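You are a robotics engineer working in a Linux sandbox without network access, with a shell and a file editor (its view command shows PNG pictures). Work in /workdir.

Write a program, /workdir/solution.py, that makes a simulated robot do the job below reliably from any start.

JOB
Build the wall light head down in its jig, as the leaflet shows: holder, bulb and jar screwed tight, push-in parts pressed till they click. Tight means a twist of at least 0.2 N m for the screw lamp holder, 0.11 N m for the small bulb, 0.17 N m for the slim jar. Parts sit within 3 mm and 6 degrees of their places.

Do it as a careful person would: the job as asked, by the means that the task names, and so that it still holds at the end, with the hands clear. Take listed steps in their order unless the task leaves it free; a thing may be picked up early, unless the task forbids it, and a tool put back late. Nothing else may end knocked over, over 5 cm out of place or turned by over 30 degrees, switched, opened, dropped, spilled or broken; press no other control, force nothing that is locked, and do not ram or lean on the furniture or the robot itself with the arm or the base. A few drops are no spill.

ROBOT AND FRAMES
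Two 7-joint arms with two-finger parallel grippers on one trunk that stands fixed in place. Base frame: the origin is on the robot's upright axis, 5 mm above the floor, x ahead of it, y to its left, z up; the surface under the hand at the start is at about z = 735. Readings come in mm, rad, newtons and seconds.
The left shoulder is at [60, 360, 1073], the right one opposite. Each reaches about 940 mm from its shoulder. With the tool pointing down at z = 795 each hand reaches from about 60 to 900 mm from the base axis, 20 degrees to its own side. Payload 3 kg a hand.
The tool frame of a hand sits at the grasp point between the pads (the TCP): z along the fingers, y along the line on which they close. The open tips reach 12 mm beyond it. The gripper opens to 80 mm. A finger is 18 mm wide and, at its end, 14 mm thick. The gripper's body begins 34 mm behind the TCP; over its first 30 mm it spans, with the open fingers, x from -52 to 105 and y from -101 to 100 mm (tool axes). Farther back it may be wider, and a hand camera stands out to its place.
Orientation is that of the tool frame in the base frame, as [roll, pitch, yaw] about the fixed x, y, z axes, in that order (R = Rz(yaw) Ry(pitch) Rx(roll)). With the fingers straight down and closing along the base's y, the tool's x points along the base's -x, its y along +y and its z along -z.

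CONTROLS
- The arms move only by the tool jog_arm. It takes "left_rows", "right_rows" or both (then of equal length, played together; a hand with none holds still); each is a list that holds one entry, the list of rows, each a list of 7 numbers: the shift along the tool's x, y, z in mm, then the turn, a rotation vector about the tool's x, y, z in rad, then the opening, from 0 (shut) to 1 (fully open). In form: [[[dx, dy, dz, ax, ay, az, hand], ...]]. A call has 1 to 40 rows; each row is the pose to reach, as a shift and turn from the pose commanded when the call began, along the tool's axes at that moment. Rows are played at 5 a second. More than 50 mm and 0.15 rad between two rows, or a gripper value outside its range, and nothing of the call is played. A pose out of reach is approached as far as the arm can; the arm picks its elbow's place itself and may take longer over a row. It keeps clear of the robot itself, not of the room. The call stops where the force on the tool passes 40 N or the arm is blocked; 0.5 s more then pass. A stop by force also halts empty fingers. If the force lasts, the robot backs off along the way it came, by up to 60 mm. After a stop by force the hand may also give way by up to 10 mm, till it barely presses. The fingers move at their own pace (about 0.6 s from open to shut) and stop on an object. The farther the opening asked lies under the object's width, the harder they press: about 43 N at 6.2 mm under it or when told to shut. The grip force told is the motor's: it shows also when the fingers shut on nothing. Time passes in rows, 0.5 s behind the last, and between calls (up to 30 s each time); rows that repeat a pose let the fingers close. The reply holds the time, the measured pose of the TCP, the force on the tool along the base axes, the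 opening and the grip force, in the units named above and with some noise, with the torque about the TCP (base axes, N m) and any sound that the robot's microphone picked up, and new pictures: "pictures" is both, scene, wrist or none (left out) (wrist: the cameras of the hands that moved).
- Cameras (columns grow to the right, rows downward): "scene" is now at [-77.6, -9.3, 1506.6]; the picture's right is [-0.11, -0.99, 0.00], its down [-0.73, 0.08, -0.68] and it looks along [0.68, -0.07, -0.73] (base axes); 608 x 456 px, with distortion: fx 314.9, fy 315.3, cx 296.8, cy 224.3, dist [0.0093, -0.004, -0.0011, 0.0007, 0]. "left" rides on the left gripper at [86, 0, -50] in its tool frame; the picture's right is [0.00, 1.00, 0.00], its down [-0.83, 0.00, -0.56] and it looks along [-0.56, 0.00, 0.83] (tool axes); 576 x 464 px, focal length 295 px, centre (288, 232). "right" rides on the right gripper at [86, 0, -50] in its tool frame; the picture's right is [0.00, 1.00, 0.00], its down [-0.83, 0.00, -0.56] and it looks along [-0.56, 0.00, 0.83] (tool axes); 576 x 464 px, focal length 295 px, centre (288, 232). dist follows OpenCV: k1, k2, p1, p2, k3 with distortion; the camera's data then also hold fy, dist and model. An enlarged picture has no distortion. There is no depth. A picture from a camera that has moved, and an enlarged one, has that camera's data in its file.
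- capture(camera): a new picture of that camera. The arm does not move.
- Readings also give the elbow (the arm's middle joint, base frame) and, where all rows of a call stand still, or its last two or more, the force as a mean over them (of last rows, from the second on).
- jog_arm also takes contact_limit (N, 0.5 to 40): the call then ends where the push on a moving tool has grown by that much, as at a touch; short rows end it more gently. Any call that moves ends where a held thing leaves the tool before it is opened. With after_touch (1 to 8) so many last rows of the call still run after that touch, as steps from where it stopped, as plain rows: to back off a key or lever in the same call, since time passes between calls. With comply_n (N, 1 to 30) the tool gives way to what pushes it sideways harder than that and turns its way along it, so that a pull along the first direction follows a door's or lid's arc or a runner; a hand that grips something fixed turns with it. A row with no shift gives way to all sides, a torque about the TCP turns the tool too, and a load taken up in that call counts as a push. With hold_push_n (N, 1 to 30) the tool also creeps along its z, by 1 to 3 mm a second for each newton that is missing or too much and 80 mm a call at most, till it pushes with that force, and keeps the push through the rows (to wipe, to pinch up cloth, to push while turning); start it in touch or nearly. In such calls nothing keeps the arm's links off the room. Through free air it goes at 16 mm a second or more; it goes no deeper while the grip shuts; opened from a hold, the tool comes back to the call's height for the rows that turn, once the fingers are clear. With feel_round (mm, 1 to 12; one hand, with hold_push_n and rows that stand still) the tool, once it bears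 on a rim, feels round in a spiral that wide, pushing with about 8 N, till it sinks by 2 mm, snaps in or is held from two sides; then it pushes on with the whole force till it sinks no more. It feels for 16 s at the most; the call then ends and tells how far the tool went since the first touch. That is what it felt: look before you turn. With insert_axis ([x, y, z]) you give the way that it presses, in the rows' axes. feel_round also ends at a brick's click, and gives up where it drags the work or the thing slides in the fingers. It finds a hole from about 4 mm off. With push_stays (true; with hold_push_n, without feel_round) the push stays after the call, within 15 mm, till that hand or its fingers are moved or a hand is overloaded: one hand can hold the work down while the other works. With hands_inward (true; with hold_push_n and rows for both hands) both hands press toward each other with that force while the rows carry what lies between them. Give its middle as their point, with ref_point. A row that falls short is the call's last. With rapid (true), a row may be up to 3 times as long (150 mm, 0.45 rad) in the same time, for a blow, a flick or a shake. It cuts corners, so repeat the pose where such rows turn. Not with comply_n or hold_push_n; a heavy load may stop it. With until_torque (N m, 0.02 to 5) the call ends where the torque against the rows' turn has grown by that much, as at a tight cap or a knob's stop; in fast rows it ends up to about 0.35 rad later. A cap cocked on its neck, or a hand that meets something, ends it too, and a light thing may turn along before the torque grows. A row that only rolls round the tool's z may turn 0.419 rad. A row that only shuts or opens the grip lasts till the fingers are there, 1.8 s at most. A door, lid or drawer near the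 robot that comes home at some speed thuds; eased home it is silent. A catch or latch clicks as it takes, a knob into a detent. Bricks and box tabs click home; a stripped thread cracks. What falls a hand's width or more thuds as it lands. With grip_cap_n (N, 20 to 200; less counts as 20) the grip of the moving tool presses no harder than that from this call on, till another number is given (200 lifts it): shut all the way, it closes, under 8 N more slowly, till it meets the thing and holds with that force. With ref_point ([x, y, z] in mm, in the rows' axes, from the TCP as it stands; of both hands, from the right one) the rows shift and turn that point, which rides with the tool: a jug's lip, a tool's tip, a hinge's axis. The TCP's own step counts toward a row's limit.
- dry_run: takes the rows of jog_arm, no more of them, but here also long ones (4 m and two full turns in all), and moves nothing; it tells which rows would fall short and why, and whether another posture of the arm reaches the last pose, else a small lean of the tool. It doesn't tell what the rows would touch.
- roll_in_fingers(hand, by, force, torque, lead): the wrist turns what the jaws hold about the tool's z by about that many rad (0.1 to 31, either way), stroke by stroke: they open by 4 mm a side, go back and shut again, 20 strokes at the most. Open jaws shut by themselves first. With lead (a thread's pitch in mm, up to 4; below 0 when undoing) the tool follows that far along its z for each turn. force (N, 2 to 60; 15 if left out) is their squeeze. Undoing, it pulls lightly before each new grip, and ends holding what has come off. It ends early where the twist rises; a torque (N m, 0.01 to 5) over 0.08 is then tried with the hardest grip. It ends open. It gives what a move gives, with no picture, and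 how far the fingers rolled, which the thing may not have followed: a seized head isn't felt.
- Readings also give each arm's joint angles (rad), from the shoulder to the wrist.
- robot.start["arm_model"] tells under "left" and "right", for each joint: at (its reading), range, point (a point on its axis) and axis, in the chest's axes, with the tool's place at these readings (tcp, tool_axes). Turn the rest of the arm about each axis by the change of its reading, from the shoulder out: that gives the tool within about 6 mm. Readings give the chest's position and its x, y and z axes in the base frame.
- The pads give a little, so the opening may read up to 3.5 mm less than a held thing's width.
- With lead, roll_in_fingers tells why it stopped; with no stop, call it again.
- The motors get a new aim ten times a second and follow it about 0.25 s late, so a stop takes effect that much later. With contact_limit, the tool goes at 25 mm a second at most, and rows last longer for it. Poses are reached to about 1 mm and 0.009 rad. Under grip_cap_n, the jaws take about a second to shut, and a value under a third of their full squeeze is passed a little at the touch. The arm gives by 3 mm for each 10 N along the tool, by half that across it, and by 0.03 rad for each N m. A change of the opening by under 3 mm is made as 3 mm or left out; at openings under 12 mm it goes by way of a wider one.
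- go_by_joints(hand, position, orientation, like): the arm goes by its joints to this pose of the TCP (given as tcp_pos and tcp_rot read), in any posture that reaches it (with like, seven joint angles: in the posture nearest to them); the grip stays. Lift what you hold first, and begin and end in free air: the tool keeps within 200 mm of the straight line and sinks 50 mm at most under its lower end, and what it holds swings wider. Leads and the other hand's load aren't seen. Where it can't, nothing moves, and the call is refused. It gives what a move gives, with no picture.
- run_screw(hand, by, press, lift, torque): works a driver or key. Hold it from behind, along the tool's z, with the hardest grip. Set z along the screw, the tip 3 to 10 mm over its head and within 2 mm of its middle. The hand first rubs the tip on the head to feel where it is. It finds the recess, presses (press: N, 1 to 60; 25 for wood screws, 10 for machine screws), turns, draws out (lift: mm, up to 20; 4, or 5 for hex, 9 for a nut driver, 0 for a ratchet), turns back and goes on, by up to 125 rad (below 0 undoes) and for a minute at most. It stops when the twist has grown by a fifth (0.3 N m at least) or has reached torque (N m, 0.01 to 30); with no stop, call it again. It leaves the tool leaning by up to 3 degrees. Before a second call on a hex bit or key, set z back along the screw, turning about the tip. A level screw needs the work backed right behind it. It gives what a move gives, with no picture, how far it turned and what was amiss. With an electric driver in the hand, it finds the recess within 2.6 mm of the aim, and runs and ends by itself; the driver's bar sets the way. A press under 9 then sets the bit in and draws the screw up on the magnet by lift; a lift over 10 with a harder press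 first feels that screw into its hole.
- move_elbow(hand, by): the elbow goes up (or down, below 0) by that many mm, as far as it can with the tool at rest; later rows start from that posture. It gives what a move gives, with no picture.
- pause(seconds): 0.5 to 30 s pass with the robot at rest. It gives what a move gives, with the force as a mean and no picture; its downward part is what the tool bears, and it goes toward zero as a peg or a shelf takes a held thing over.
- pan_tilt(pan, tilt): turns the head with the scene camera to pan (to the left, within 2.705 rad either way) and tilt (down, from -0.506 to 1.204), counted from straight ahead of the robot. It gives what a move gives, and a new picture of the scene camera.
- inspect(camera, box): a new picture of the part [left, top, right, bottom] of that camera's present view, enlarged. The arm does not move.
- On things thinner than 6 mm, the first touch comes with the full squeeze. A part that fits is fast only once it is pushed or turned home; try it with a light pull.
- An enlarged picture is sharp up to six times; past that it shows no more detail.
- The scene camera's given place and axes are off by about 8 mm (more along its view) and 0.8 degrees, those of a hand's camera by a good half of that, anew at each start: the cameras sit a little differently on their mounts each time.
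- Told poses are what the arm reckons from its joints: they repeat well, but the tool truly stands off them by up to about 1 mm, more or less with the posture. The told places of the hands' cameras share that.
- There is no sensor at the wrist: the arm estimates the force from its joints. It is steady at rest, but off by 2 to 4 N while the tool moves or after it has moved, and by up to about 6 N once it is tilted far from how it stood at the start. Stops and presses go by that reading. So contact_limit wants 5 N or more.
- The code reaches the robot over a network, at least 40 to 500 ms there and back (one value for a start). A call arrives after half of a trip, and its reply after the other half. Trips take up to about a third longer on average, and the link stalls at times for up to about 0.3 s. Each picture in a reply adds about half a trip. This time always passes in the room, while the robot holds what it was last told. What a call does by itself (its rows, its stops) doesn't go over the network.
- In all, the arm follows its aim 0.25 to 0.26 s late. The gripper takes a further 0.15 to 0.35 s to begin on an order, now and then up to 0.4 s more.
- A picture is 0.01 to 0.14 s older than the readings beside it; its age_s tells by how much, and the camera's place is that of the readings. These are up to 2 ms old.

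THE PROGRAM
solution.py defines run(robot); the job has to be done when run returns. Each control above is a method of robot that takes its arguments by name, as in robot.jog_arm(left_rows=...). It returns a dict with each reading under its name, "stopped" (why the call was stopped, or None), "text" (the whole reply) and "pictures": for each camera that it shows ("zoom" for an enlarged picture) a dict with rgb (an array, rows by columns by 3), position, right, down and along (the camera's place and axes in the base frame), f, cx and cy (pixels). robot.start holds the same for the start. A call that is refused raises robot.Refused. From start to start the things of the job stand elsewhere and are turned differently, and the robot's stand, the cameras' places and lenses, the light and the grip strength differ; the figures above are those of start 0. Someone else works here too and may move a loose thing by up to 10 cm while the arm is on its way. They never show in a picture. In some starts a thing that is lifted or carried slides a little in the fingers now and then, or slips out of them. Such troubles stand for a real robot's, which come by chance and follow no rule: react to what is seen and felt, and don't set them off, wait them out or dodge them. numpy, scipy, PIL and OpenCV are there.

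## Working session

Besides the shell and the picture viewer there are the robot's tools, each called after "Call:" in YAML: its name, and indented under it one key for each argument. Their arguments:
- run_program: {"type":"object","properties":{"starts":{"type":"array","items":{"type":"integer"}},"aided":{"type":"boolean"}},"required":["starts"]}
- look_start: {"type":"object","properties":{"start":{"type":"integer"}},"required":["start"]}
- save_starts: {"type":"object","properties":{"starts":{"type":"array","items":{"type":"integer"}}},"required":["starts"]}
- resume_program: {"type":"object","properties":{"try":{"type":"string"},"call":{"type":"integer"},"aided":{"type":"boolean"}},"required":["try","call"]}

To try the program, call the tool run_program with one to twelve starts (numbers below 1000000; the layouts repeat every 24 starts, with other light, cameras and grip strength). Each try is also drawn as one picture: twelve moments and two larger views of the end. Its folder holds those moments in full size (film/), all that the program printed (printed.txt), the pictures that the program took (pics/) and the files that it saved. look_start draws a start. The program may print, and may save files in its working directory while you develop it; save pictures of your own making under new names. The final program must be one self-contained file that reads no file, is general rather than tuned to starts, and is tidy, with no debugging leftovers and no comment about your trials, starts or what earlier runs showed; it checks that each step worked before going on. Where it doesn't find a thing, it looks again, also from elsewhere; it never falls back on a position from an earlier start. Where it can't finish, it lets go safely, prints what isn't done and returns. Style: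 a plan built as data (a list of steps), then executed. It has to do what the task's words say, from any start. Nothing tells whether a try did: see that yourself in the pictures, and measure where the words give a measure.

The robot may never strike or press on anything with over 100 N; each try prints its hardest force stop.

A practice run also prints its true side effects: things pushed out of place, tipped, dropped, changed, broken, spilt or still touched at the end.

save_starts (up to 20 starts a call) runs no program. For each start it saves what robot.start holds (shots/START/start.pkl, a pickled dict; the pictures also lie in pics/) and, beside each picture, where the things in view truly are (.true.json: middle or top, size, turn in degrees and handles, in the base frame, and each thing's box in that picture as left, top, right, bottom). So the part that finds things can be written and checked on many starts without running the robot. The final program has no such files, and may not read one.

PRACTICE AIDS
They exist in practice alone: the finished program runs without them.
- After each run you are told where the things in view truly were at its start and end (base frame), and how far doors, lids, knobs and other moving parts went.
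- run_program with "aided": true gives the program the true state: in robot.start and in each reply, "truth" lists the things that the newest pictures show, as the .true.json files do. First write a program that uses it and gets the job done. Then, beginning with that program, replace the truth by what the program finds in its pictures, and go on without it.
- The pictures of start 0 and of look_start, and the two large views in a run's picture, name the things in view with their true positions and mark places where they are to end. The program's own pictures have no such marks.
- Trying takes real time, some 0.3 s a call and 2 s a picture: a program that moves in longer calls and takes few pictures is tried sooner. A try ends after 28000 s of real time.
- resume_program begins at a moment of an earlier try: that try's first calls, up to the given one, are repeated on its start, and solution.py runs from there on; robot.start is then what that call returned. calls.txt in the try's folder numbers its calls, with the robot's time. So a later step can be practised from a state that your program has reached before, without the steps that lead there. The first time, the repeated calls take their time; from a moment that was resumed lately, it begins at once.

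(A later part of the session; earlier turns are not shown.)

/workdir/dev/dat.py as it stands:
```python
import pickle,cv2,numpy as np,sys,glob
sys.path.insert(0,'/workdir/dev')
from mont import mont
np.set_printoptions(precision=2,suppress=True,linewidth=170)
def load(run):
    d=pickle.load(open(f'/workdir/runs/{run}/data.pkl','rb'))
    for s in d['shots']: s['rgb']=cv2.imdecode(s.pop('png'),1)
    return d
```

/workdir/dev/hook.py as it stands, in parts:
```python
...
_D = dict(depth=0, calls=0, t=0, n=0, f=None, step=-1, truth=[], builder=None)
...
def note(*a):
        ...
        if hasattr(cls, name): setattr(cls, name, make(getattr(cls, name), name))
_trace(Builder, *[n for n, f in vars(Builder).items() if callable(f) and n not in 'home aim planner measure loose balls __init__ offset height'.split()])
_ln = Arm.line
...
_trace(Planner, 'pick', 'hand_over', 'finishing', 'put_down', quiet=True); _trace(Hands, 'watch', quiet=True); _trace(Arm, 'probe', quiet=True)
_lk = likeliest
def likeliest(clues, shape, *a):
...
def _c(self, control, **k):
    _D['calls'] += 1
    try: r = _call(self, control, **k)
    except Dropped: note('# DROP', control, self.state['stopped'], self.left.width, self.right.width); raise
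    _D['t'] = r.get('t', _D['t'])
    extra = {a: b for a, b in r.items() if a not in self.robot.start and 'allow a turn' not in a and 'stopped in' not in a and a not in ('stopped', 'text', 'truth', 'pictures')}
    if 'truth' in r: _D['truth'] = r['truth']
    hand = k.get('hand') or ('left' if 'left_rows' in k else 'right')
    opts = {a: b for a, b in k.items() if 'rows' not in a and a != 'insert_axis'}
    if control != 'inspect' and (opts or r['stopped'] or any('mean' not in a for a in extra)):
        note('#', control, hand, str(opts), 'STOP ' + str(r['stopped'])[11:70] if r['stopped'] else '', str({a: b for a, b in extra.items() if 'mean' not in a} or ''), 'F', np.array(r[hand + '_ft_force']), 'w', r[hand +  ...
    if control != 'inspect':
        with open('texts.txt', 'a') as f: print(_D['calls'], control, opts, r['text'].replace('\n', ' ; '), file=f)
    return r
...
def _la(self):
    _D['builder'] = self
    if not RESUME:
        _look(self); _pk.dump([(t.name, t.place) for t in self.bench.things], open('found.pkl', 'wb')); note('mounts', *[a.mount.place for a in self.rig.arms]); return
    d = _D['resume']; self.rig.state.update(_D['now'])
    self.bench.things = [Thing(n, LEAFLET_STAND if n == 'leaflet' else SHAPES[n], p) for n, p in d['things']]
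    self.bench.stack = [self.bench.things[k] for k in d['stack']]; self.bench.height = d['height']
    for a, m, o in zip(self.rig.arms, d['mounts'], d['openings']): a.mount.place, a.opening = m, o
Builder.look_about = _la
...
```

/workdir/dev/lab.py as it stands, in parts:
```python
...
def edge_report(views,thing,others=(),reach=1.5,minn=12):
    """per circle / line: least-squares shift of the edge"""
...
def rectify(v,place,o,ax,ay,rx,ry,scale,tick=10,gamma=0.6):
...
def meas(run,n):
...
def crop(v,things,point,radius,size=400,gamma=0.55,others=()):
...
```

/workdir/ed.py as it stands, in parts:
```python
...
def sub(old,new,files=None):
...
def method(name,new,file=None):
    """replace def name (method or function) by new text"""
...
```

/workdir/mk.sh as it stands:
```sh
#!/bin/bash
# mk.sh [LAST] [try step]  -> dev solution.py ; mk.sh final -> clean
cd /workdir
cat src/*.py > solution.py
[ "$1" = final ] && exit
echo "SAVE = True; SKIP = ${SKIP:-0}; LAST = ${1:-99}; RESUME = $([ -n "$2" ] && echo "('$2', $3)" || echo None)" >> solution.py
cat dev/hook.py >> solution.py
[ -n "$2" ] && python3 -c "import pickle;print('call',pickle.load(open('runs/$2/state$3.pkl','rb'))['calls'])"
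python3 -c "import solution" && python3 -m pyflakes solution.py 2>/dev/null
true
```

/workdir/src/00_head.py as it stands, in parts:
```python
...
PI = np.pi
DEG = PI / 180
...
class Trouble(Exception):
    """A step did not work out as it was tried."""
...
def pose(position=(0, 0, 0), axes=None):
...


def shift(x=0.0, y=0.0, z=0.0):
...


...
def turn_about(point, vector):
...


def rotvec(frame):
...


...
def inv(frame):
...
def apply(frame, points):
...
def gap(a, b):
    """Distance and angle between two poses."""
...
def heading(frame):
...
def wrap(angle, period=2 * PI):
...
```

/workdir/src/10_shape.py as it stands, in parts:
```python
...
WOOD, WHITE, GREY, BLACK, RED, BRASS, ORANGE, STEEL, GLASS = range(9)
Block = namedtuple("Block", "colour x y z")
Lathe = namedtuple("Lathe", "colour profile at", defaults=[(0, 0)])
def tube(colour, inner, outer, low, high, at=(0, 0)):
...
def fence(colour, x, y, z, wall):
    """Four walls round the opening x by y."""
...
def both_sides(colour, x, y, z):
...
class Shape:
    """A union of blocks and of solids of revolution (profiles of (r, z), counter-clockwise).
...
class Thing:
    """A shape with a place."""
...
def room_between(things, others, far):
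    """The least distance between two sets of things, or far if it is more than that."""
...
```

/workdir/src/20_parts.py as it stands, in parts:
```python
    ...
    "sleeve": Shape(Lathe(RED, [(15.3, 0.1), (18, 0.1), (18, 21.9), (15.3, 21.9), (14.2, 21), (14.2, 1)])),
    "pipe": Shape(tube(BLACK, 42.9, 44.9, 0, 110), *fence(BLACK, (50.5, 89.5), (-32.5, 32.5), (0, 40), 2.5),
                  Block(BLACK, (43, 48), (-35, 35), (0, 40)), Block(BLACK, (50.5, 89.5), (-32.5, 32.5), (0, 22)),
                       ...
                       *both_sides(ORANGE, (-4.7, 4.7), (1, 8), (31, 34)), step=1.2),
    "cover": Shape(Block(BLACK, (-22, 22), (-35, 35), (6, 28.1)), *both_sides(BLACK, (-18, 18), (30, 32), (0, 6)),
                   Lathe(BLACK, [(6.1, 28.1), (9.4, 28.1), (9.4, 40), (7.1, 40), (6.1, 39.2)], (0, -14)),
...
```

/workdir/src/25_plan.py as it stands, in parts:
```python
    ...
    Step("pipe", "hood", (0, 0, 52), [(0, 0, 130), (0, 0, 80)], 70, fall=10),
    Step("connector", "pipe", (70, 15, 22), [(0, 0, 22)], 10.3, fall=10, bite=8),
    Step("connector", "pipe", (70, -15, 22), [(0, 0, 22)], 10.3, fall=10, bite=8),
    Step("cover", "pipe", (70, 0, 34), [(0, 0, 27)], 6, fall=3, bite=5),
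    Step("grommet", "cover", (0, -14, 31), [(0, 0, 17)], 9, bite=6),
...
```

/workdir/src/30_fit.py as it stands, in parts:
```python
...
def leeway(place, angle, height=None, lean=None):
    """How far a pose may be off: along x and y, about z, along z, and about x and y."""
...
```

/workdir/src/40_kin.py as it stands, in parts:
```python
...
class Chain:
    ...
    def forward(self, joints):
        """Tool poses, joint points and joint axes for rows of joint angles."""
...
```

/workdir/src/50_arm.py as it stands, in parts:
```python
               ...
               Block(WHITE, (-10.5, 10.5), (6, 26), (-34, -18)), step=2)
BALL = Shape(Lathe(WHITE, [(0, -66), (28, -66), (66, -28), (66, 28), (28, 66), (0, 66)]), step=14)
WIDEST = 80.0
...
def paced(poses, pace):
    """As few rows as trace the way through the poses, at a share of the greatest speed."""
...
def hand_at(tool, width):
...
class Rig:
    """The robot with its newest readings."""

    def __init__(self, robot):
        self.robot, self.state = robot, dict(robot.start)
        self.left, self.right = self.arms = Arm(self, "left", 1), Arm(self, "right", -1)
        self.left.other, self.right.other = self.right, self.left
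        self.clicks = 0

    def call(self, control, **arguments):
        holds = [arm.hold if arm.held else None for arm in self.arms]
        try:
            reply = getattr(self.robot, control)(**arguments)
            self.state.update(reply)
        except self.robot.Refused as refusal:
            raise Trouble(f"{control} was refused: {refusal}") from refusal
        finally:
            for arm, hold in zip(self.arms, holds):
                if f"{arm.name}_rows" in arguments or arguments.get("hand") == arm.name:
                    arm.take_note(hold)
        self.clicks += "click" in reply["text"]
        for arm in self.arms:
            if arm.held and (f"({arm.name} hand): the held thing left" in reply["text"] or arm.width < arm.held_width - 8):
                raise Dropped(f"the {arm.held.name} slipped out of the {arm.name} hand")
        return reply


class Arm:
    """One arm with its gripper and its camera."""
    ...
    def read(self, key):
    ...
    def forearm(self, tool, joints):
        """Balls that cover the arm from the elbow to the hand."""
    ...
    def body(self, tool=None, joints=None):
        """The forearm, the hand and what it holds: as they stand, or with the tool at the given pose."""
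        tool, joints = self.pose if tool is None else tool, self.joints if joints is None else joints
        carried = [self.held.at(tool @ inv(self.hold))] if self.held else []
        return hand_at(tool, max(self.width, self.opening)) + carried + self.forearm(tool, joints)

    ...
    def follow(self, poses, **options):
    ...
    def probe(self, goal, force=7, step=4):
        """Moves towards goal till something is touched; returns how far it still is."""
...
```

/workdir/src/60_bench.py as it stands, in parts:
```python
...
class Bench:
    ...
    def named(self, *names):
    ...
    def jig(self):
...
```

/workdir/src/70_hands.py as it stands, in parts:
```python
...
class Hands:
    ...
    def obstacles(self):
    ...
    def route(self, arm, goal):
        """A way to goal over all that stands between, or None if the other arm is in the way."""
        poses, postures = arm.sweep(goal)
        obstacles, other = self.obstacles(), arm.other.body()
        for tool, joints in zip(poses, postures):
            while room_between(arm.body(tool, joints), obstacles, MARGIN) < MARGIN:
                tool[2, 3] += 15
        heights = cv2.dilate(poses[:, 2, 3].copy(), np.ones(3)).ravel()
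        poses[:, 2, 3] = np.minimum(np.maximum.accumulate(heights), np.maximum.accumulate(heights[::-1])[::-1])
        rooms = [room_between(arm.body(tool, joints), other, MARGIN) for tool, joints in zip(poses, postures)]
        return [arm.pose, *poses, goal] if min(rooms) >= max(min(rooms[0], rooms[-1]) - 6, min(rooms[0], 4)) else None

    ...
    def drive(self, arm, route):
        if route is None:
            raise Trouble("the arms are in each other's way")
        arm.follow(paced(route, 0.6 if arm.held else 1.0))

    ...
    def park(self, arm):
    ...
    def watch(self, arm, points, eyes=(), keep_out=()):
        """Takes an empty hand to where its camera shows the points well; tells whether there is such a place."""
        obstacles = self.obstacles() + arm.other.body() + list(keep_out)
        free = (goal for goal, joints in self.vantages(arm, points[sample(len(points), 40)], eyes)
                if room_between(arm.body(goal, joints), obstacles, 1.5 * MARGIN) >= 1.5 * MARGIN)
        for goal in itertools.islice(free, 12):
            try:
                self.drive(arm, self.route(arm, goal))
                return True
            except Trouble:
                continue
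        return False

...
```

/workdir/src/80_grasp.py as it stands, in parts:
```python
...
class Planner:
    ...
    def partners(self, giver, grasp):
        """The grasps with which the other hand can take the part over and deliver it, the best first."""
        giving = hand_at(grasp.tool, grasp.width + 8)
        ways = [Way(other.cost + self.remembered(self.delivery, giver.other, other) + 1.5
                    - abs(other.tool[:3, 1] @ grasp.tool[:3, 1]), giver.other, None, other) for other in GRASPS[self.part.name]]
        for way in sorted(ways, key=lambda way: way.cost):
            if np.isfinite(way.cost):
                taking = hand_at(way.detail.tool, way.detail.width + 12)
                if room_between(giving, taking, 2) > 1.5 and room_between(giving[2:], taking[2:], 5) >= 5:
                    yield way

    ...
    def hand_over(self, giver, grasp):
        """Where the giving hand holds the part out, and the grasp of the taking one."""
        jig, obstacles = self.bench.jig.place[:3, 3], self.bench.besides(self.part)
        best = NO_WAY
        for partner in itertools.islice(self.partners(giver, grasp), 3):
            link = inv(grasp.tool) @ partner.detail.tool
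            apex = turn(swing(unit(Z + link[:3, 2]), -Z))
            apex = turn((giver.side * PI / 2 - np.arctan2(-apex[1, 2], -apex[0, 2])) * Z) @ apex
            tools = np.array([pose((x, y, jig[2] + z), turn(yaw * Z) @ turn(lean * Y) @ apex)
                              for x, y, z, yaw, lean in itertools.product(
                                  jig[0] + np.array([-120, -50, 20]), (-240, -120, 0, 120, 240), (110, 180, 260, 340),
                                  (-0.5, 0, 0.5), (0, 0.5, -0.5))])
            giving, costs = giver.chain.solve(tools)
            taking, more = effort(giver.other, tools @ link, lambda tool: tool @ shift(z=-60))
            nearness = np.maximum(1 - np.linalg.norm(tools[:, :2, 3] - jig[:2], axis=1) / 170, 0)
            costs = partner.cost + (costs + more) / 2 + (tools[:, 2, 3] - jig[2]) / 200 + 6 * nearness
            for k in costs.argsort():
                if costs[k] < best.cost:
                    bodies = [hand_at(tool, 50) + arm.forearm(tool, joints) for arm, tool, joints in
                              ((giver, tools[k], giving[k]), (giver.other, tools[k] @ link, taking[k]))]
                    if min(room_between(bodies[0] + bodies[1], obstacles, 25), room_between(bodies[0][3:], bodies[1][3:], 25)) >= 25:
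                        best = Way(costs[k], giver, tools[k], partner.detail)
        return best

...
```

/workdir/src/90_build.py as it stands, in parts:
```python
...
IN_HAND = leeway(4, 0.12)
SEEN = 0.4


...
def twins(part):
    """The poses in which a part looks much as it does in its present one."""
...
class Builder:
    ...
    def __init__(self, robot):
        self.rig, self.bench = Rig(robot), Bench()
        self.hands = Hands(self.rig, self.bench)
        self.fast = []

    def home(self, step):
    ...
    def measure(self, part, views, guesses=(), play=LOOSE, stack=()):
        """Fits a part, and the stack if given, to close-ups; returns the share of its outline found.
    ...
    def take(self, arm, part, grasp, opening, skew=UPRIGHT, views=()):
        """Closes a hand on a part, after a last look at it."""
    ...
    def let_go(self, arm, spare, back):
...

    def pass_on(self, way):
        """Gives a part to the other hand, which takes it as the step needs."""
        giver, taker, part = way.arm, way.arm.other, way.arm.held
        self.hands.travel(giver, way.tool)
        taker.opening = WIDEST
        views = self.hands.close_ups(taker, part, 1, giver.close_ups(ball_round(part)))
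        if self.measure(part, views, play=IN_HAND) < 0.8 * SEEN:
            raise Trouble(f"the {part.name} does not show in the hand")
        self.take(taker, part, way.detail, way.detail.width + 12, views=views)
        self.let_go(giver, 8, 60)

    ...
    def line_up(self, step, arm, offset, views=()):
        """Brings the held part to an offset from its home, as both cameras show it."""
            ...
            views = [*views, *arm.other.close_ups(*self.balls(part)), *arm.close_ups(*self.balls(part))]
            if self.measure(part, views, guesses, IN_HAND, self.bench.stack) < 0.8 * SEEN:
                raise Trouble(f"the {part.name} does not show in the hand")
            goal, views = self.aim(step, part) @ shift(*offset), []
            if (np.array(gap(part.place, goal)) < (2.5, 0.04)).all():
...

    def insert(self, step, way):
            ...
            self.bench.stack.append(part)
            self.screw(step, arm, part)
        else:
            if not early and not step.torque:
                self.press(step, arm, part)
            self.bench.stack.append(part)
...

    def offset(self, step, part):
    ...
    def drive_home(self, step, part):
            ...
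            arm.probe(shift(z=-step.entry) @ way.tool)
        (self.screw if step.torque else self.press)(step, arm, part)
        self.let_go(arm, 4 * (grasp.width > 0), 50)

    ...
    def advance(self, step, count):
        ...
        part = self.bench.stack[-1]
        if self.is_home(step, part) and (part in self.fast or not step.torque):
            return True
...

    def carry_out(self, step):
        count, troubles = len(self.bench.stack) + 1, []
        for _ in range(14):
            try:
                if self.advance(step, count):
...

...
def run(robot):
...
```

```bash
cd /workdir && cat >> dev/lab.py <<'E'
import re
class Fake:
    class Refused(Exception): pass
    def __init__(s,n): s.start=pickle.load(open(f'/workdir/shots/{n%24}/start.pkl','rb'))
def rig_at(run,call):
    r=Rig(Fake(int(run.split('start')[1])))
    for l in open(f'/workdir/runs/{run}/texts.txt'):
        if int(l.split()[0])>call: break
        for k,v in re.findall(r'; ((?:left|right)_[a-z_ ]+): (\[[^]]*\]|[\d.]+)',l): r.state[k]=eval(v)
    for a in r.arms: a.opening=a.width
    return r
E
cat > /tmp/a.py <<'E'
exec(open('/workdir/dev/lab.py').read())
np.set_printoptions(precision=0,suppress=True,linewidth=200)
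for c in (689,691,695,698):
    r=rig_at('014_start15',c); L,R=r.left.body(),r.right.body()
    if c==689:
        for a in r.arms: print(a.chain.forward(a.joints)[1][0][[1,3,5,6]].ravel(), a.pose[:3,3], (a.pose[:3,:3].T*100).ravel())
    D=np.array([[room_between([a],[b],200) for b in R] for a in L]); k=np.dstack(np.unravel_index(D.argsort(None),D.shape))[0][:4]
    print(c,[(int(i),int(j),round(D[i,j])) for i,j in k])
for n in (27,28,38):
    B,p,V=meas('014_start15',n); s=B.measure(p,V,[],leeway(2,.05,4,.03),B.bench.stack[:-1]); pipe=B.bench.named('pipe')[0]
    print(n,s,(inv(pipe.place)@p.place)[:3,3].round(2).tolist(), apply(inv(pipe.place),p.middle).round(2).tolist())
B,p,V=meas('014_start15',25); s=B.measure(p,V,[],IN_HAND,B.bench.stack); pipe=B.bench.named('pipe')[0]
ims=[crop(v,[pipe],apply(pipe.place,(70,0,33)),48,600) for v in V[1::2]]
cv2.imwrite('v/a.png',np.hstack(ims))
E
python3 /tmp/a.py; grep -m2 -A3 dry runs/007_start0/calls.txt | cut -c1-200; grep -m3 -i "short\|reach" runs/007_start*/printed.txt | cut -c1-400 | head -4
```

```text
[  60.  360. 1073.  171.   84. 1208.  150. -234.  977.  258. -191.  901.] [ 331. -122.  902.] [ -8.   7.  99.  68. -73.  10.  73.  68.   1.]
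[  60. -360. 1073.  224. -358. 1355.  427. -366. 1019.  475. -324.  896.] [ 502. -240.  847.] [ 92.  -6.  40.  30. -55. -78.  27.  83. -48.]
689 [(2, 2, 56), (2, 9, 58), (0, 2, 87), (8, 9, 98)]
691 [(2, 9, 59), (2, 2, 60), (0, 2, 86), (2, 1, 106)]
695 [(2, 9, 52), (2, 2, 59), (0, 2, 84), (8, 6, 105)]
698 [(2, 9, 52), (2, 2, 59), (0, 2, 84), (8, 6, 105)]
27 0.6066703315812193 [67.62, -15.34, 22.15] [68.1, -15.2, 39.14]
28 0.6510578553073993 [67.37, -15.29, 22.18] [68.0, -15.17, 39.17]
38 0.7378108271527349 [69.43, -0.02, 33.87] [69.33, 0.06, 53.87]
39 67.9 s dry_run
runs/007_start0/printed.txt:{'stopped': None, 'text': 'right hand would fall short: row 2, 3 (row 2: joint 2, 7 at its end (1 is at the shoulder); short by 571.0 mm and 0.0 rad; no clear posture reaches the last pose from here)', 'right hand would fall short': 'row 2, 3 (row 2: joint 2, 7 at its end (1 is at the shoulder); short by 571.0 mm and 0.0 rad; no clear posture reaches the last pose from 
runs/007_start1/printed.txt:{'stopped': None, 'text': 'right hand would fall short: row 2, 3 (row 2: joint 2, 7 at its end (1 is at the shoulder); short by 572.0 mm and 0.0 rad; no clear posture reaches the last pose from here)', 'right hand would fall short': 'row 2, 3 (row 2: joint 2, 7 at its end (1 is at the shoulder); short by 572.0 mm and 0.0 rad; no clear posture reaches the last pose from 
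runs/007_start2/printed.txt:{'stopped': None, 'text': 'right hand would fall short: row 2, 3 (row 2: joint 2, 7 at its end (1 is at the shoulder); short by 571.0 mm and 0.0 rad; no clear posture reaches the last pose from here)', 'right hand would fall short': 'row 2, 3 (row 2: joint 2, 7 at its end (1 is at the shoulder); short by 571.0 mm and 0.0 rad; no clear posture reaches the last pose from 
runs/007_start3/printed.txt:{'stopped': None, 'text': 'right hand would fall short: row 2, 3 (row 2: joint 2, 7 at its end (1 is at the shoulder); short by 572.0 mm and 0.0 rad; no clear posture reaches the last pose from here)', 'right hand would fall short': 'row 2, 3 (row 2: joint 2, 7 at its end (1 is at the shoulder); short by 572.0 mm and 0.0 rad; no clear posture reaches the last pose from 
```

View /workdir/v/a.png

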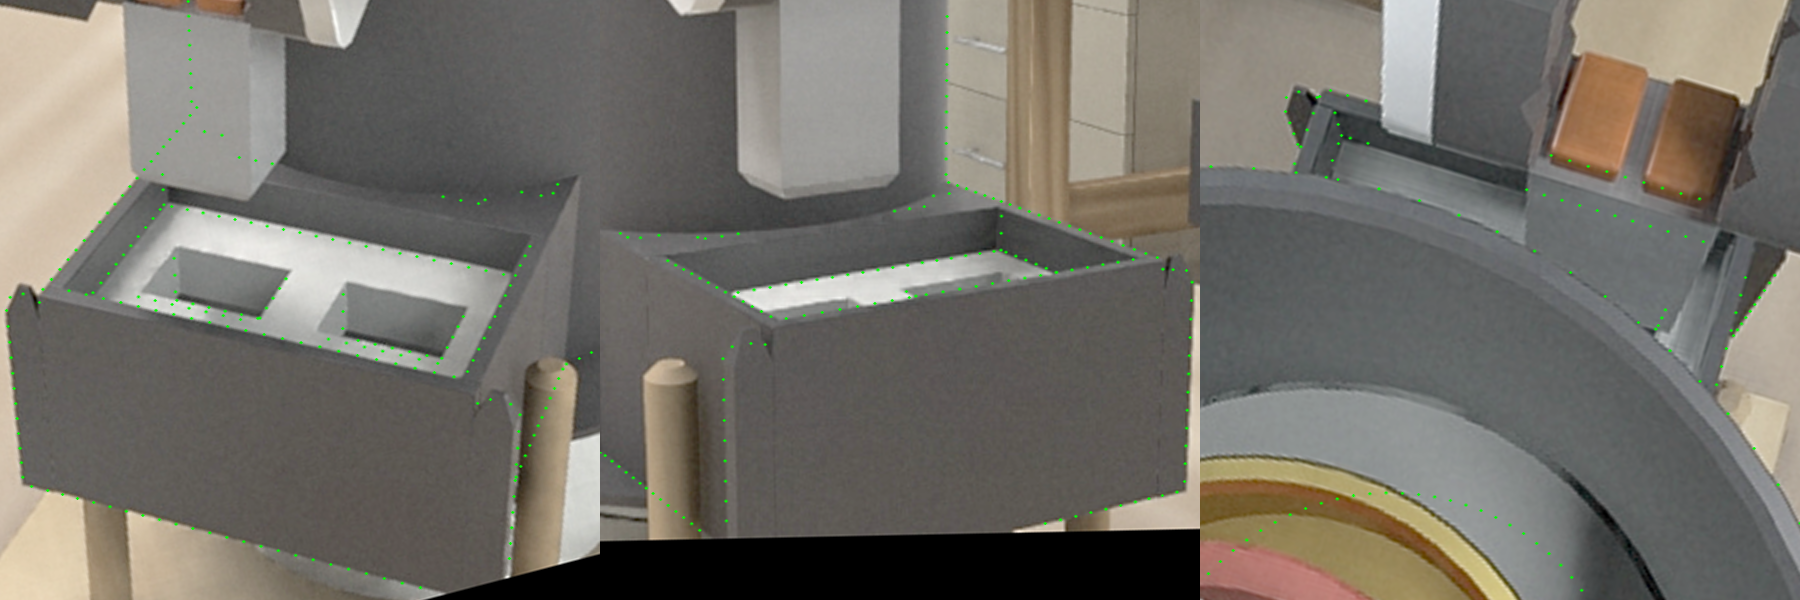

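View /workdir/runs/014_start15/film/11_1434s.png

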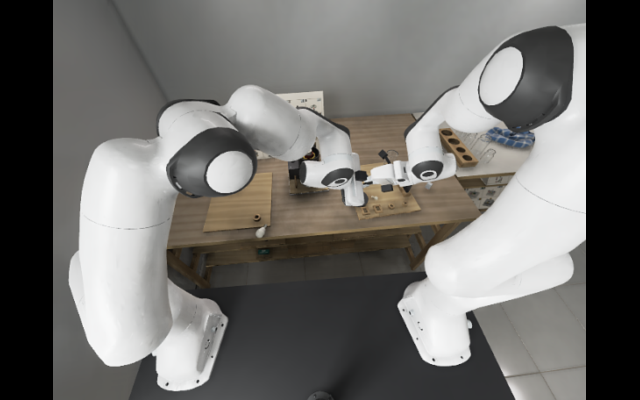

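```bash
cd /workdir && cat > /tmp/a.py <<'E'
exec(open('/workdir/dev/lab.py').read())
np.set_printoptions(precision=2,suppress=True,linewidth=200)
ims=[]
B,p,V=meas('014_start15',25); s=B.measure(p,V,[],IN_HAND,B.bench.stack); pipe=B.bench.named('pipe')[0]
print((inv(B.bench.jig.place)@pipe.place)[:3,3], rotvec(inv(B.bench.jig.place)@pipe.place)/DEG)
edge_report(V,p,B.bench.things,minn=25)
edge_report(V,pipe,B.bench.things,minn=25)
ims.append(rectify(V[1],pipe.place,(0,0,32.3),X,Y,(40,100),(-45,45),8,5))
B,p,V=meas('014_start15',9); s=B.measure(p,V,[]); 
for v in V: ims.append(rectify(v,p.place,(0,0,32.3),X,Y,(40,100),(-45,45),8,5))
cv2.imwrite('v/a.png',np.hstack(ims))
E
python3 /tmp/a.py
```

```text
[ 0.16  0.08 70.48] [-0.15  0.32 -0.62]
connector line *,-1,34 n32: 0.00 -0.41 -0.02 e0.09 | line *,-8,34 n32: 0.00 -0.23 0.02 e0.08 | line *,8,34 n32: 0.00 0.12 0.04 e0.04 | line -4.7,*,34 n26: -0.77 0.00 0.10 e0.06 | line -7,-10,* n75: -0.13 -0.11 0.00 e0.08 | line -7,10,* n53: 0.03 0.11 0.00 e0.03 | line 4.7,*,31 n48: 0.05 0.00 0.06 e0.09 | line 5.8,*,0 n60: -0.12 0.00 -0.07 e0.01 | line 7,*,2 n67: 1.77 0.00 0.36 e0.13 | line 7,*,31 n31: 0.05 0.00 0.04 e0.10 | line 7,-10,* n48: 0.01 -0.02 0.00 e0.02 | line 7,10,* n48: 0.01 0.02 0.00 e0.11
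pipe line *,-32.5,40 n26: 0.00 0.15 0.23 e0.05 | line *,-35,40 n39: 0.00 -0.05 -0.06 e0.02 | line *,35,40 n48: 0.00 0.02 0.01 e0.05 | line 50.5,*,32.3 n78: -0.92 0.00 -0.12 e0.07 | line 77.3,*,32.3 n28: -0.47 0.00 0.60 e0.04 | line 89,-41,* n31: 0.28 -0.06 0.00 e0.05 | line 89.5,*,40 n87: 0.06 0.00 -0.04 e0.03 | line 92,*,0 n38: -0.23 0.00 -0.17 e0.04 | rim@0,0 r44.9 z0 n28: -0.47 -0.05 e0.06 | rim@0,0 r44.9 z110 n77: -0.03 0.07 e0.04 | side@0,0 r44.9 z0 n83: -0.04 0.00 e0.15
```

View /workdir/v/a.png

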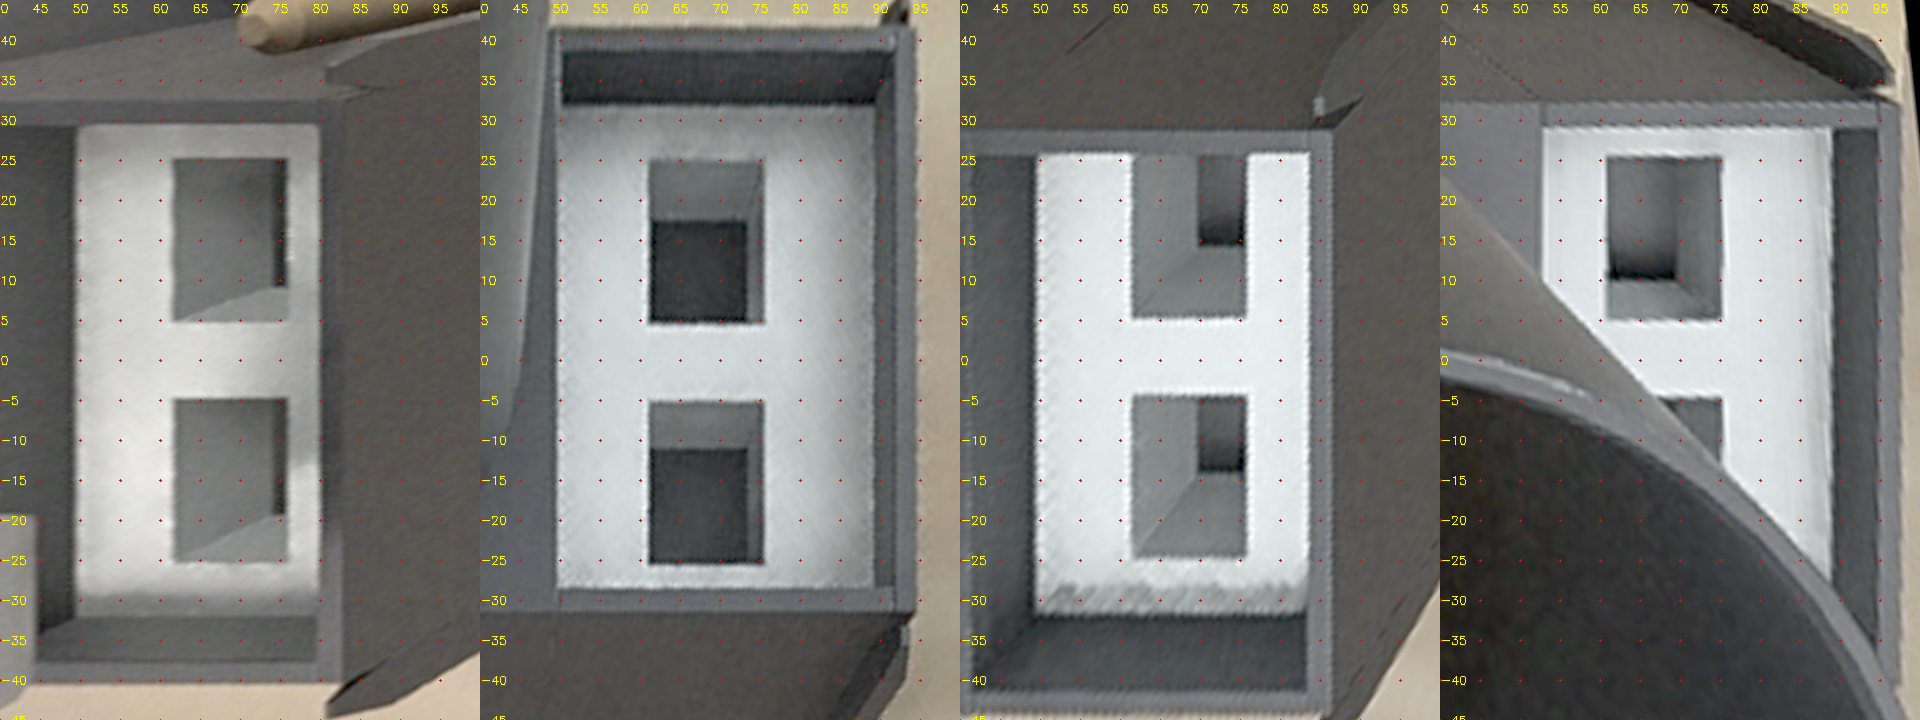

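```bash
cd /workdir && grep -h "DROP\|TROUBLE" runs/013_start1[234]/log.txt | grep -v sleeve | cut -c1-200; cat > /tmp/e.py <<'E'
from ed import *
s=open('src/20_parts.py').read()
a=s.index('    "pipe": Shape'); b=s.index('    "cover": Shape')
s=s[:a]+'''    "pipe": Shape(tube(BLACK, 42.9, 44.9, 0, 110), *fence(BLACK, (49.4, 89.3), (-32.3, 32.3), (0, 40), 2.7),
                  Block(BLACK, (43, 47), (-35, 35), (0, 40)), Block(BLACK, (49.4, 89.3), (-32.3, 32.3), (0, 22)),
                  *both_sides(BLACK, (89, 92), (35, 41), (0, 37)), *both_sides(BLACK, (28, 43), (32, 35), (0, 40)),
                  *both_sides(BLACK, (37, 43), (22, 32), (0, 40)),
                  Block(WHITE, (49.4, 61.2), (-32.3, 32.3), (22, 32)), Block(WHITE, (75.8, 89.3), (-32.3, 32.3), (22, 32)),
                  Block(WHITE, (61.2, 75.8), (-4.7, 4.7), (22, 32)),
                  *both_sides(WHITE, (61.2, 75.8), (25.3, 32.3), (22, 32)), step=3),
    "connector": Shape(Block(WHITE, (-7, 7), (-10, 10), (1.3, 31)), Block(WHITE, (-5.8, 5.8), (-8.8, 8.8), (0, 1.3)),
                       *both_sides(ORANGE, (-4.7, 4.7), (1.2, 8), (31, 34)), step=1.2),
'''+s[b:]
open('src/20_parts.py','w').write(s)
sub('(70, 15, 22), [(0, 0, 22)], 10.3, fall=10, bite=8','(68.5, 15, 22), [(0, 0, 22)], 10, fall=6, bite=4')
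sub('(70, -15, 22), [(0, 0, 22)], 10.3, fall=10, bite=8','(68.5, -15, 22), [(0, 0, 22)], 10, fall=6, bite=4')
sub('(70, 0, 34), [(0, 0, 27)], 6, fall=3, bite=5','(69.4, 0, 34), [(0, 0, 27)], 6, fall=3, bite=4')
# rig
sub('        self.clicks = 0\n','        self.fastened = False\n')
sub('''self.clicks += "click" in reply["text"]''','''self.fastened |= any(sign in reply["text"] for sign in ("snap", "click", "rose to the torque asked"))''')
sub('''    """The robot with its newest readings."""''','''    """The robot with its newest readings; fastened is set when a part is heard to click or felt to be tight."""''')
method('push','')
method('forearm','''
    def links(self, tool, joints, ball=BALL):
        """Balls that cover the arm from its foot to the hand."""
        (own,), (points,), (axes,) = self.chain.forward(joints)
        upper = [*np.linspace(points[1] - 200 * Z, points[1], 3), *np.linspace(points[1], points[3], 4)[1:-1]]
        lower = [*np.linspace(points[3], points[5], 6)[:-1], points[5] + 45 * axes[5], points[5] - 45 * axes[5],
                 apply(own, -245 * Z)]
        return [Thing("arm", ball, pose(middle)) for middle in [*upper, *lower + (tool - own)[:3, 3]]]

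    def ground(self):
        """What the other arm has to keep off: the hand, its load, and a wide berth round the links."""
        return [part for part in self.body() if part.name != "arm"] + self.links(self.pose, self.joints, BERTH)
''')
sub('self.forearm(tool, joints)','self.links(tool, joints)')
sub('arm.forearm(tool, joints)','arm.links(tool, joints)')
sub('''BALL = Shape(Lathe(WHITE, [(0, -66), (28, -66), (66, -28), (66, 28), (28, 66), (0, 66)]), step=14)''',
'''OCTAGON = np.array([(0, -1), (0.42, -1), (1, -0.42), (1, 0.42), (0.42, 1), (0, 1)])
BALL, BERTH = (Shape(Lathe(WHITE, radius * OCTAGON), step=radius / 4.7) for radius in (66, 100))''')
method('play','''
    def rows(self, poses):
        steps = [inv(self.aim) @ goal for goal in poses]
        return {f"{self.name}_rows": [[[*step[:3, 3].tolist(), *rotvec(step).tolist(), float(self.opening / WIDEST)]
                                       for step in steps]]}

    def would_meet(self, poses):
        """Whether the robot itself is in the way."""
        return "would meet" in self.rig.robot.dry_run(**self.rows(poses[:40]))["text"]

    def play(self, poses, **options):
        """Moves through the poses; returns the last reply."""
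        for first in range(0, len(poses), 40):
            batch = poses[first:first + 40]
            rows, self.aim = self.rows(batch), batch[-1]
            reply = self.rig.call("jog_arm", **rows, **options)
            if reply["stopped"]:
                break
        return reply
''','50')
sub('obstacles, other = self.obstacles(), arm.other.body()','obstacles, other = self.obstacles(), arm.other.ground()')
sub('''        return [arm.pose, *poses, goal] if min(rooms) >= max(min(rooms[0], rooms[-1]) - 6, min(rooms[0], 4)) else None''',
'''        rows = paced([arm.pose, *poses, goal], 0.6 if arm.held else 1.0)
        tight = min(rooms) < max(min(rooms[0], rooms[-1]) - 6, min(rooms[0], 4))
        return None if tight or arm.would_meet(rows) else rows''')
sub('arm.follow(paced(route, 0.6 if arm.held else 1.0))','arm.follow(route)')
sub('self.obstacles() + arm.other.body() + list(keep_out)','self.obstacles() + arm.other.ground() + list(keep_out)')
sub('''                taking = hand_at(way.detail.tool, way.detail.width + 12)
                if room_between(giving, taking, 2) > 1.5 and room_between(giving[2:], taking[2:], 5) >= 5:''',
'''                taking = hand_at(way.detail.tool, way.detail.width - 1)[:2] + hand_at(way.detail.tool, way.detail.width + 12)
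                if room_between(giving, taking, 2) > 1.5 and room_between(giving[-1:], taking[-1:], 5) >= 5:''')
sub('giving = hand_at(grasp.tool, grasp.width + 8)','giving = hand_at(grasp.tool, grasp.width - 1)[:2] + hand_at(grasp.tool, grasp.width + 8)')
# builder
sub('        self.fast = []\n','')
method('press','''
    def press(self, step, arm):
        """Presses ever harder till the part clicks."""
        for force in (15, 24, 33):
            if not self.rig.fastened:
                arm.probe(shift(z=-force - step.bite) @ arm.aim, force, 2)
''')
method('screw','''
    def screw(self, step, arm):
        """Turns a part till it is tight, with a twist well over the least one."""
        self.hands.park(arm.other)
        for _ in range(6):
            if not self.rig.fastened:
                self.rig.call("roll_in_fingers", hand=arm.name, by=30, force=20, torque=1.35 * step.torque, lead=step.lead)
                arm.opening = arm.width
''')
sub('''            self.screw(step, arm, part)
        else:
            if not early and not step.torque:
                self.press(step, arm, part)''','''            self.screw(step, arm)
        else:
            if (step.bite or PRESS_ALL) and not early and not step.torque:
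                self.press(step, arm)
                note("pressed", self.offset(step, part))''')
sub('(self.screw if step.torque else self.press)(step, arm, part)','(self.screw if step.torque else self.press)(step, arm)')
sub('(part in self.fast or not step.torque)','(self.rig.fastened or not step.bite)')
sub('''        count, troubles = len(self.bench.stack) + 1, []
''','''        count, troubles = len(self.bench.stack) + 1, []
        self.rig.fastened = False
''')
sub('''    def pass_on(self, way):''','''    def measure_held(self, arm, views, guesses=(), stack=()):
        """Finds how a part sits in a hand, where it may have turned or slid."""
        part, expected = arm.held, arm.held.place
        if self.measure(part, views, guesses, IN_HAND, stack) > CLEARLY_SEEN:
            return
        middle = apply(arm.pose, 6 * Z)
        guesses = [change @ expected for axis in arm.pose[:3, :3].T for size in (-2, -1, 1, 2)
                   for change in (turn_about(middle, 0.25 * size * axis), pose(5 * size * axis))]
        if self.measure(part, views, guesses, IN_HAND, stack) < 0.8 * SEEN:
            part.place = expected
            raise Trouble(f"the {part.name} does not show in the hand")

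    def pass_on(self, way):''')
sub('''        if self.measure(part, views, play=IN_HAND) < 0.8 * SEEN:
            raise Trouble(f"the {part.name} does not show in the hand")
        self.take(taker, part, way.detail, way.detail.width + 12, views=views)
        self.let_go(giver, 8, 60)''','''        planned = giver.hold
        self.measure_held(giver, views)
        if np.less(gap(planned, giver.hold), (1.5, 0.06)).all():
            self.take(taker, part, way.detail, way.detail.width + 12, views=views)
            self.let_go(giver, 8, 60)''')
sub('''            if self.measure(part, views, guesses, IN_HAND, self.bench.stack) < 0.8 * SEEN:
                raise Trouble(f"the {part.name} does not show in the hand")
''','''            self.measure_held(arm, views, guesses, self.bench.stack)
''')
sub('SEEN = 0.4\n','SEEN, CLEARLY_SEEN = 0.4, 0.55\nPRESS_ALL = True\n')
sub("""if control != 'inspect' and (opts or""","""if control != 'inspect' and (opts and r['stopped'] or""")
sub("""    for a, m, o in zip(self.rig.arms, d['mounts'], d['openings']): a.mount.place, a.opening = m, o""","""    for a, m, o in zip(self.rig.arms, d['mounts'], d['openings']): a.mount.place, a.opening, a.aim = m, o, a.pose""")
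sub("'home aim planner measure loose","'home aim planner measure measure_held loose")
sub("'STOP ' + str(r['stopped'])[11:70] if r['stopped'] else ''","('touch' if 'changed by' in r['stopped'] else 'STOP ' + str(r['stopped'])[:160]) if r['stopped'] else ''")
sub("_lk = likeliest","""_wm = Arm.would_meet
def _w(self, poses):
    r = _wm(self, poses)
    if r: note('WOULD MEET', self.name, poses[-1])
    return r
Arm.would_meet = _w
_lk = likeliest""")
sub("    _D['calls'] += 1\n    try","    _D['calls'] += 1\n    try")
sub("    r = _wm(self, poses)\n","    r = _wm(self, poses); _D['calls'] += 1\n")
E
python3 -c "exec(open('/tmp/e.py').read())"; SKIP=1 ./mk.sh; cat dev/p1.py
```

```text
 140    TROUBLE insert the hood caught on its way in
 158    TROUBLE insert the hood caught on its way in
 223    # DROP jog_arm stopped in row 5 (left hand): the held thing left the tool; the commanded pose is now the measured one 0.00 80.00
 223    TROUBLE pick_up the disc slipped out of the left hand
exec(open('/workdir/dev/lab.py').read())
class Rob:
    def __init__(s,n): s.start=pickle.load(open(f'/workdir/shots/{n}/start.pkl','rb'))
def world(r,run='010'):
    rig=Rig(Rob(r)); b=Bench()
    b.things=[Thing(n,LEAFLET_STAND if n=='leaflet' else SHAPES[n],p) for n,p in pickle.load(open(glob.glob(f'runs/*_start{r}/found.pkl')[-1],'rb'))]
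    b.height=b.jig.place[2,3]; b.stack=[b.jig]; return rig,b
def tilt(g): return round(np.arctan2(g.tool[2,0],-g.tool[2,2])/DEG)
if __name__=='__main__':
  for r in map(int,sys.argv[1:]):
    rig,b=world(r); print('==',r,b.jig.place[:2,3].round(),round(heading(b.jig.place)/DEG)); t0=time.time()
    for st in PLAN:
        part=[t for t in b.named(st.part) if t not in b.stack][0]
        if part.shape.round: part.place=part.place@turn(np.arctan2(part.place[2,1],part.place[2,0])*Z)
        home=b.named(st.host)[0].place@shift(*st.at)
        P=Planner(Hands(rig,b),part,home,st); w=P.best_pick(); s=f'{st.part[:4]} '
        if w.arm is None or np.isinf(w.cost): s+='NONE!!!'
        else:
            g,op,sk,room=w.detail; s+=f'{w.arm.name[0]} w{g.width} v{np.arccos(-w.tool[2,2])/DEG:.0f} c{w.cost:.0f}'+(f' skew{rotvec(sk).round(1)}' if sk is not UPRIGHT else '')+(f' room{room:.1f} sp{(op-g.width)/2:.0f}' if room<2 else '')
            d=P.delivery(w.arm,g)
            if np.isinf(d.cost):
                h=P.hand_over(w.arm,g)
                if h.arm is None: q=P.put_down(w.arm,g); s+=f' PUT{q.cost:.0f}'
                else: s+=f' H{h.cost:.0f} t{tilt(h.detail)}'; d=P.delivery(w.arm.other,h.detail)
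            if d.detail: s+=f' e{d.detail:.0f}'
        if 'PUT' in s or 'skew' in s or 'NONE' in s or 'room' in s: print(s,end=' | ')
        part.place=home; b.stack.append(part)
    print(int(time.time()-t0),'s')
```

```bash
cd /workdir && r=$(grep -l "hood caught" runs/013*/log.txt | cut -d/ -f2); echo $r; ./lg $r 0 " find |watch|advance|line_up" | head -48 | cut -c1-150; r=$(grep -l "disc slipped" runs/013*/log.txt | cut -d/ -f2); echo $r; grep -B3 -A8 "disc slipped" runs/$r/log.txt | cut -c1-170
```

```text
013_start13
99 ===== step 0 hood t=97 cpu=133
99 carry_out hood
99 locate hood
99 study hood
106 m001 hood 3 share 0.91 moved [-0.3 -0.6 -0.2] 0.0deg truth err [0.1 0.2 0.8] tilt 0.1/0
106 pick_up hood hood
106 pick -> (0.05 left <604.0 396.2 892.4|0.0 -0.1 158.7> (G(w9.8 t-0 z136) 23.80 <0.0 0.0 0.0|0.0 0.0 0.0> 4.00))
106 take left hood G(w9.8 t-0 z136) 23.80 <0.0 0.0 0.0|0.0 0.0 0.0>
108 m002 hood 1 share 0.92 moved [-0.1 0.3 0.4] 0.2deg truth err [0. 0.5 1.3] tilt 0.1/0
109 res [ 0.2 0.3 -0.3] [ 0.1 -2. -0.7]
110 # jog_arm left {'contact_limit': 7} F [ 0.5 -1.1 -0.7] w 23.90
110 probe -> 0.74
111 grip left 0 -> 9.40 29.00
112 insert hood (0.03 left <516.2 63.1 900.8|0.0 0.1 76.6> 0.00)
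121 m003 hood 6 share 0.71 moved [-0.1 0.4 -0.7] 0.1deg truth err [0. 0.5 0.3] tilt 0.4/0
126 m004 hood 4 share 0.83 moved [ 0. 0.1 -0.1] 0.1deg truth err [0.2 0.8 0.4] tilt 0.4/0
131 m005 hood 4 share 0.81 moved [ 0.3 0. -0.2] 0.1deg truth err [0.8 0.2 0.5] tilt 0.1/0
136 m006 hood 4 share 0.79 moved [-0.3 0. -0. ] 0.1deg truth err [0.8 0.3 0. ] tilt 0.1/0
138 res [-0.3 0.2 -0.2] [-1.8 -1.4 -2.3]
138 crept <0.1 -0.1 20.5|0.1 -0.0 -0.1>
139 # jog_arm left {'contact_limit': 7} STOP row 3 (left hand): the force on the tool changed by as much F [-1.2 -1.3 0.4] w 9.40
139 probe -> 19.80
139 probed <-0.1 -0.2 17.8|0.0 -0.0 -0.1>
140 TROUBLE insert the hood caught on its way in
140 insert hood (0.04 left <516.8 62.9 901.3|0.1 0.1 144.6> 0.00)
149 m007 hood 6 share 0.69 moved [0.9 0. 0.9] 0.1deg truth err [-0.3 0.8 0.9] tilt 0.3/0
154 m008 hood 4 share 0.84 moved [-0.4 0.2 0.4] 0.0deg truth err [-0.4 0.5 1.2] tilt 0.3/0
155 res [ 0.3 -0.3 0.3] [ 2.5 -1.3 2.4]
156 res [ 0.2 -0.2 0.4] [3.7 0.3 2.4]
156 crept <-0.1 0.4 19.8|0.1 0.2 0.1>
157 # jog_arm left {'contact_limit': 7} STOP row 3 (left hand): the force on the tool changed by as much F [-0.3 -0.8 0.3] w 9.40
157 probe -> 20.09
157 probed <0.2 0.6 18.1|0.1 0.1 -0.1>
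158 TROUBLE insert the hood caught on its way in
158 insert hood (0.04 left <516.2 62.9 901.0|0.1 0.0 143.8> 0.00)
167 m009 hood 6 share 0.71 moved [ 0.2 0.3 -0.3] 0.1deg truth err [-0.3 0.3 0.3] tilt 0.2/0
172 m010 hood 4 share 0.67 moved [-0.2 0.1 0.3] 0.1deg truth err [0.5 0.3 0.7] tilt 0.2/0
177 m011 hood 4 share 0.67 moved [0.1 0.3 0. ] 0.0deg truth err [0.7 0.6 0.5] tilt 0.2/0
182 m012 hood 4 share 0.68 moved [-0.3 -0. -0.1] 0.0deg truth err [0.5 0.9 0.9] tilt 0.2/0
183 res [-0.2 -0.2 0.2] [-0.4 2.8 -4.9]
183 crept <-0.3 -0.6 20.9|-0.1 0.1 -0.3>
184 # jog_arm left {'contact_limit': 7} STOP row 6 (left hand): the force on the tool changed by as much F [-0.3 -0.1 0.4] w 9.40
184 probe -> 2.29
184 probed <-0.5 -0.6 0.3|-0.1 0.1 -0.3>
184 press hood left hood
185 # jog_arm left {'hold_push_n': 12} F [-4.1 2.3 11.1] w 9.40
185 pushed <-0.3 -0.4 0.1|-0.1 -0.0 -0.3>
186 eased [-2.9 2.6 8.6]
013_start14 013_start15grep: runs/013_start14: Is a directory
grep: 013_start15/log.txt: No such file or directory
```

```bash
cd /workdir && grep -B3 -A8 "disc slipped" runs/013_start14/log.txt | cut -c1-170;  grep -B3 -A1 "slipped" runs/013_start15/log.txt | cut -c1-170; cat > /tmp/a.py <<'E'
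exec(open('/workdir/dev/lab.py').read())
np.set_printoptions(precision=2,suppress=True,linewidth=200)
ims=[]
for n in range(3,13):
    B,p,V=meas('013_start13',n); h0=heading(inv(B.bench.jig.place)@p.place); s=B.measure(p,V,twins(p) if len(V)>4 else [],IN_HAND,B.bench.stack)
    print(n,round(s,2),round(wrap(h0,PI/2)/DEG,1),round(wrap(heading(inv(B.bench.jig.place)@p.place),PI/2)/DEG,1))
    if n in (3,4,8): ims+=[crop(v,[p,B.bench.jig],apply(p.place,(0,0,8)),25,400) for v in (V[0:3:2] if n==3 else V[:1])]
cv2.imwrite('v/a.png',np.hstack(ims))
E
python3 /tmp/a.py
```

```text
 221     probe -> 0.22
 222     grip left 0 -> 24.80 36.80
 223    # DROP jog_arm stopped in row 5 (left hand): the held thing left the tool; the commanded pose is now the measured one 0.00 80.00
 223    TROUBLE pick_up the disc slipped out of the left hand
 223  look_round disc
 238   find disc 0.81 <783.7 79.2 739.5|0.4 8.0 1.6>
 238  advance disc 5
 238   locate disc
 238    study disc
 239     watch -> True
 241     watch -> True
 243     watch -> True
 151     probe -> 0.80
 152     grip left 0 -> 25.20 27.20
 153    # DROP jog_arm stopped in row 5 (left hand): the held thing left the tool; the commanded pose is now the measured one 0.00 80.00
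 153    TROUBLE pick_up the disc slipped out of the left hand
 153  look_round disc
3 0.7 0.1 37.2
4 0.84 0.0 -6.0
5 0.82 -0.2 -4.8
6 0.79 -0.1 -5.3
7 0.69 0.3 -0.3
8 0.84 0.1 2.0
9 0.71 0.3 29.1
10 0.67 0.4 -2.1
11 0.67 -0.4 2.6
12 0.68 0.2 -2.0
```

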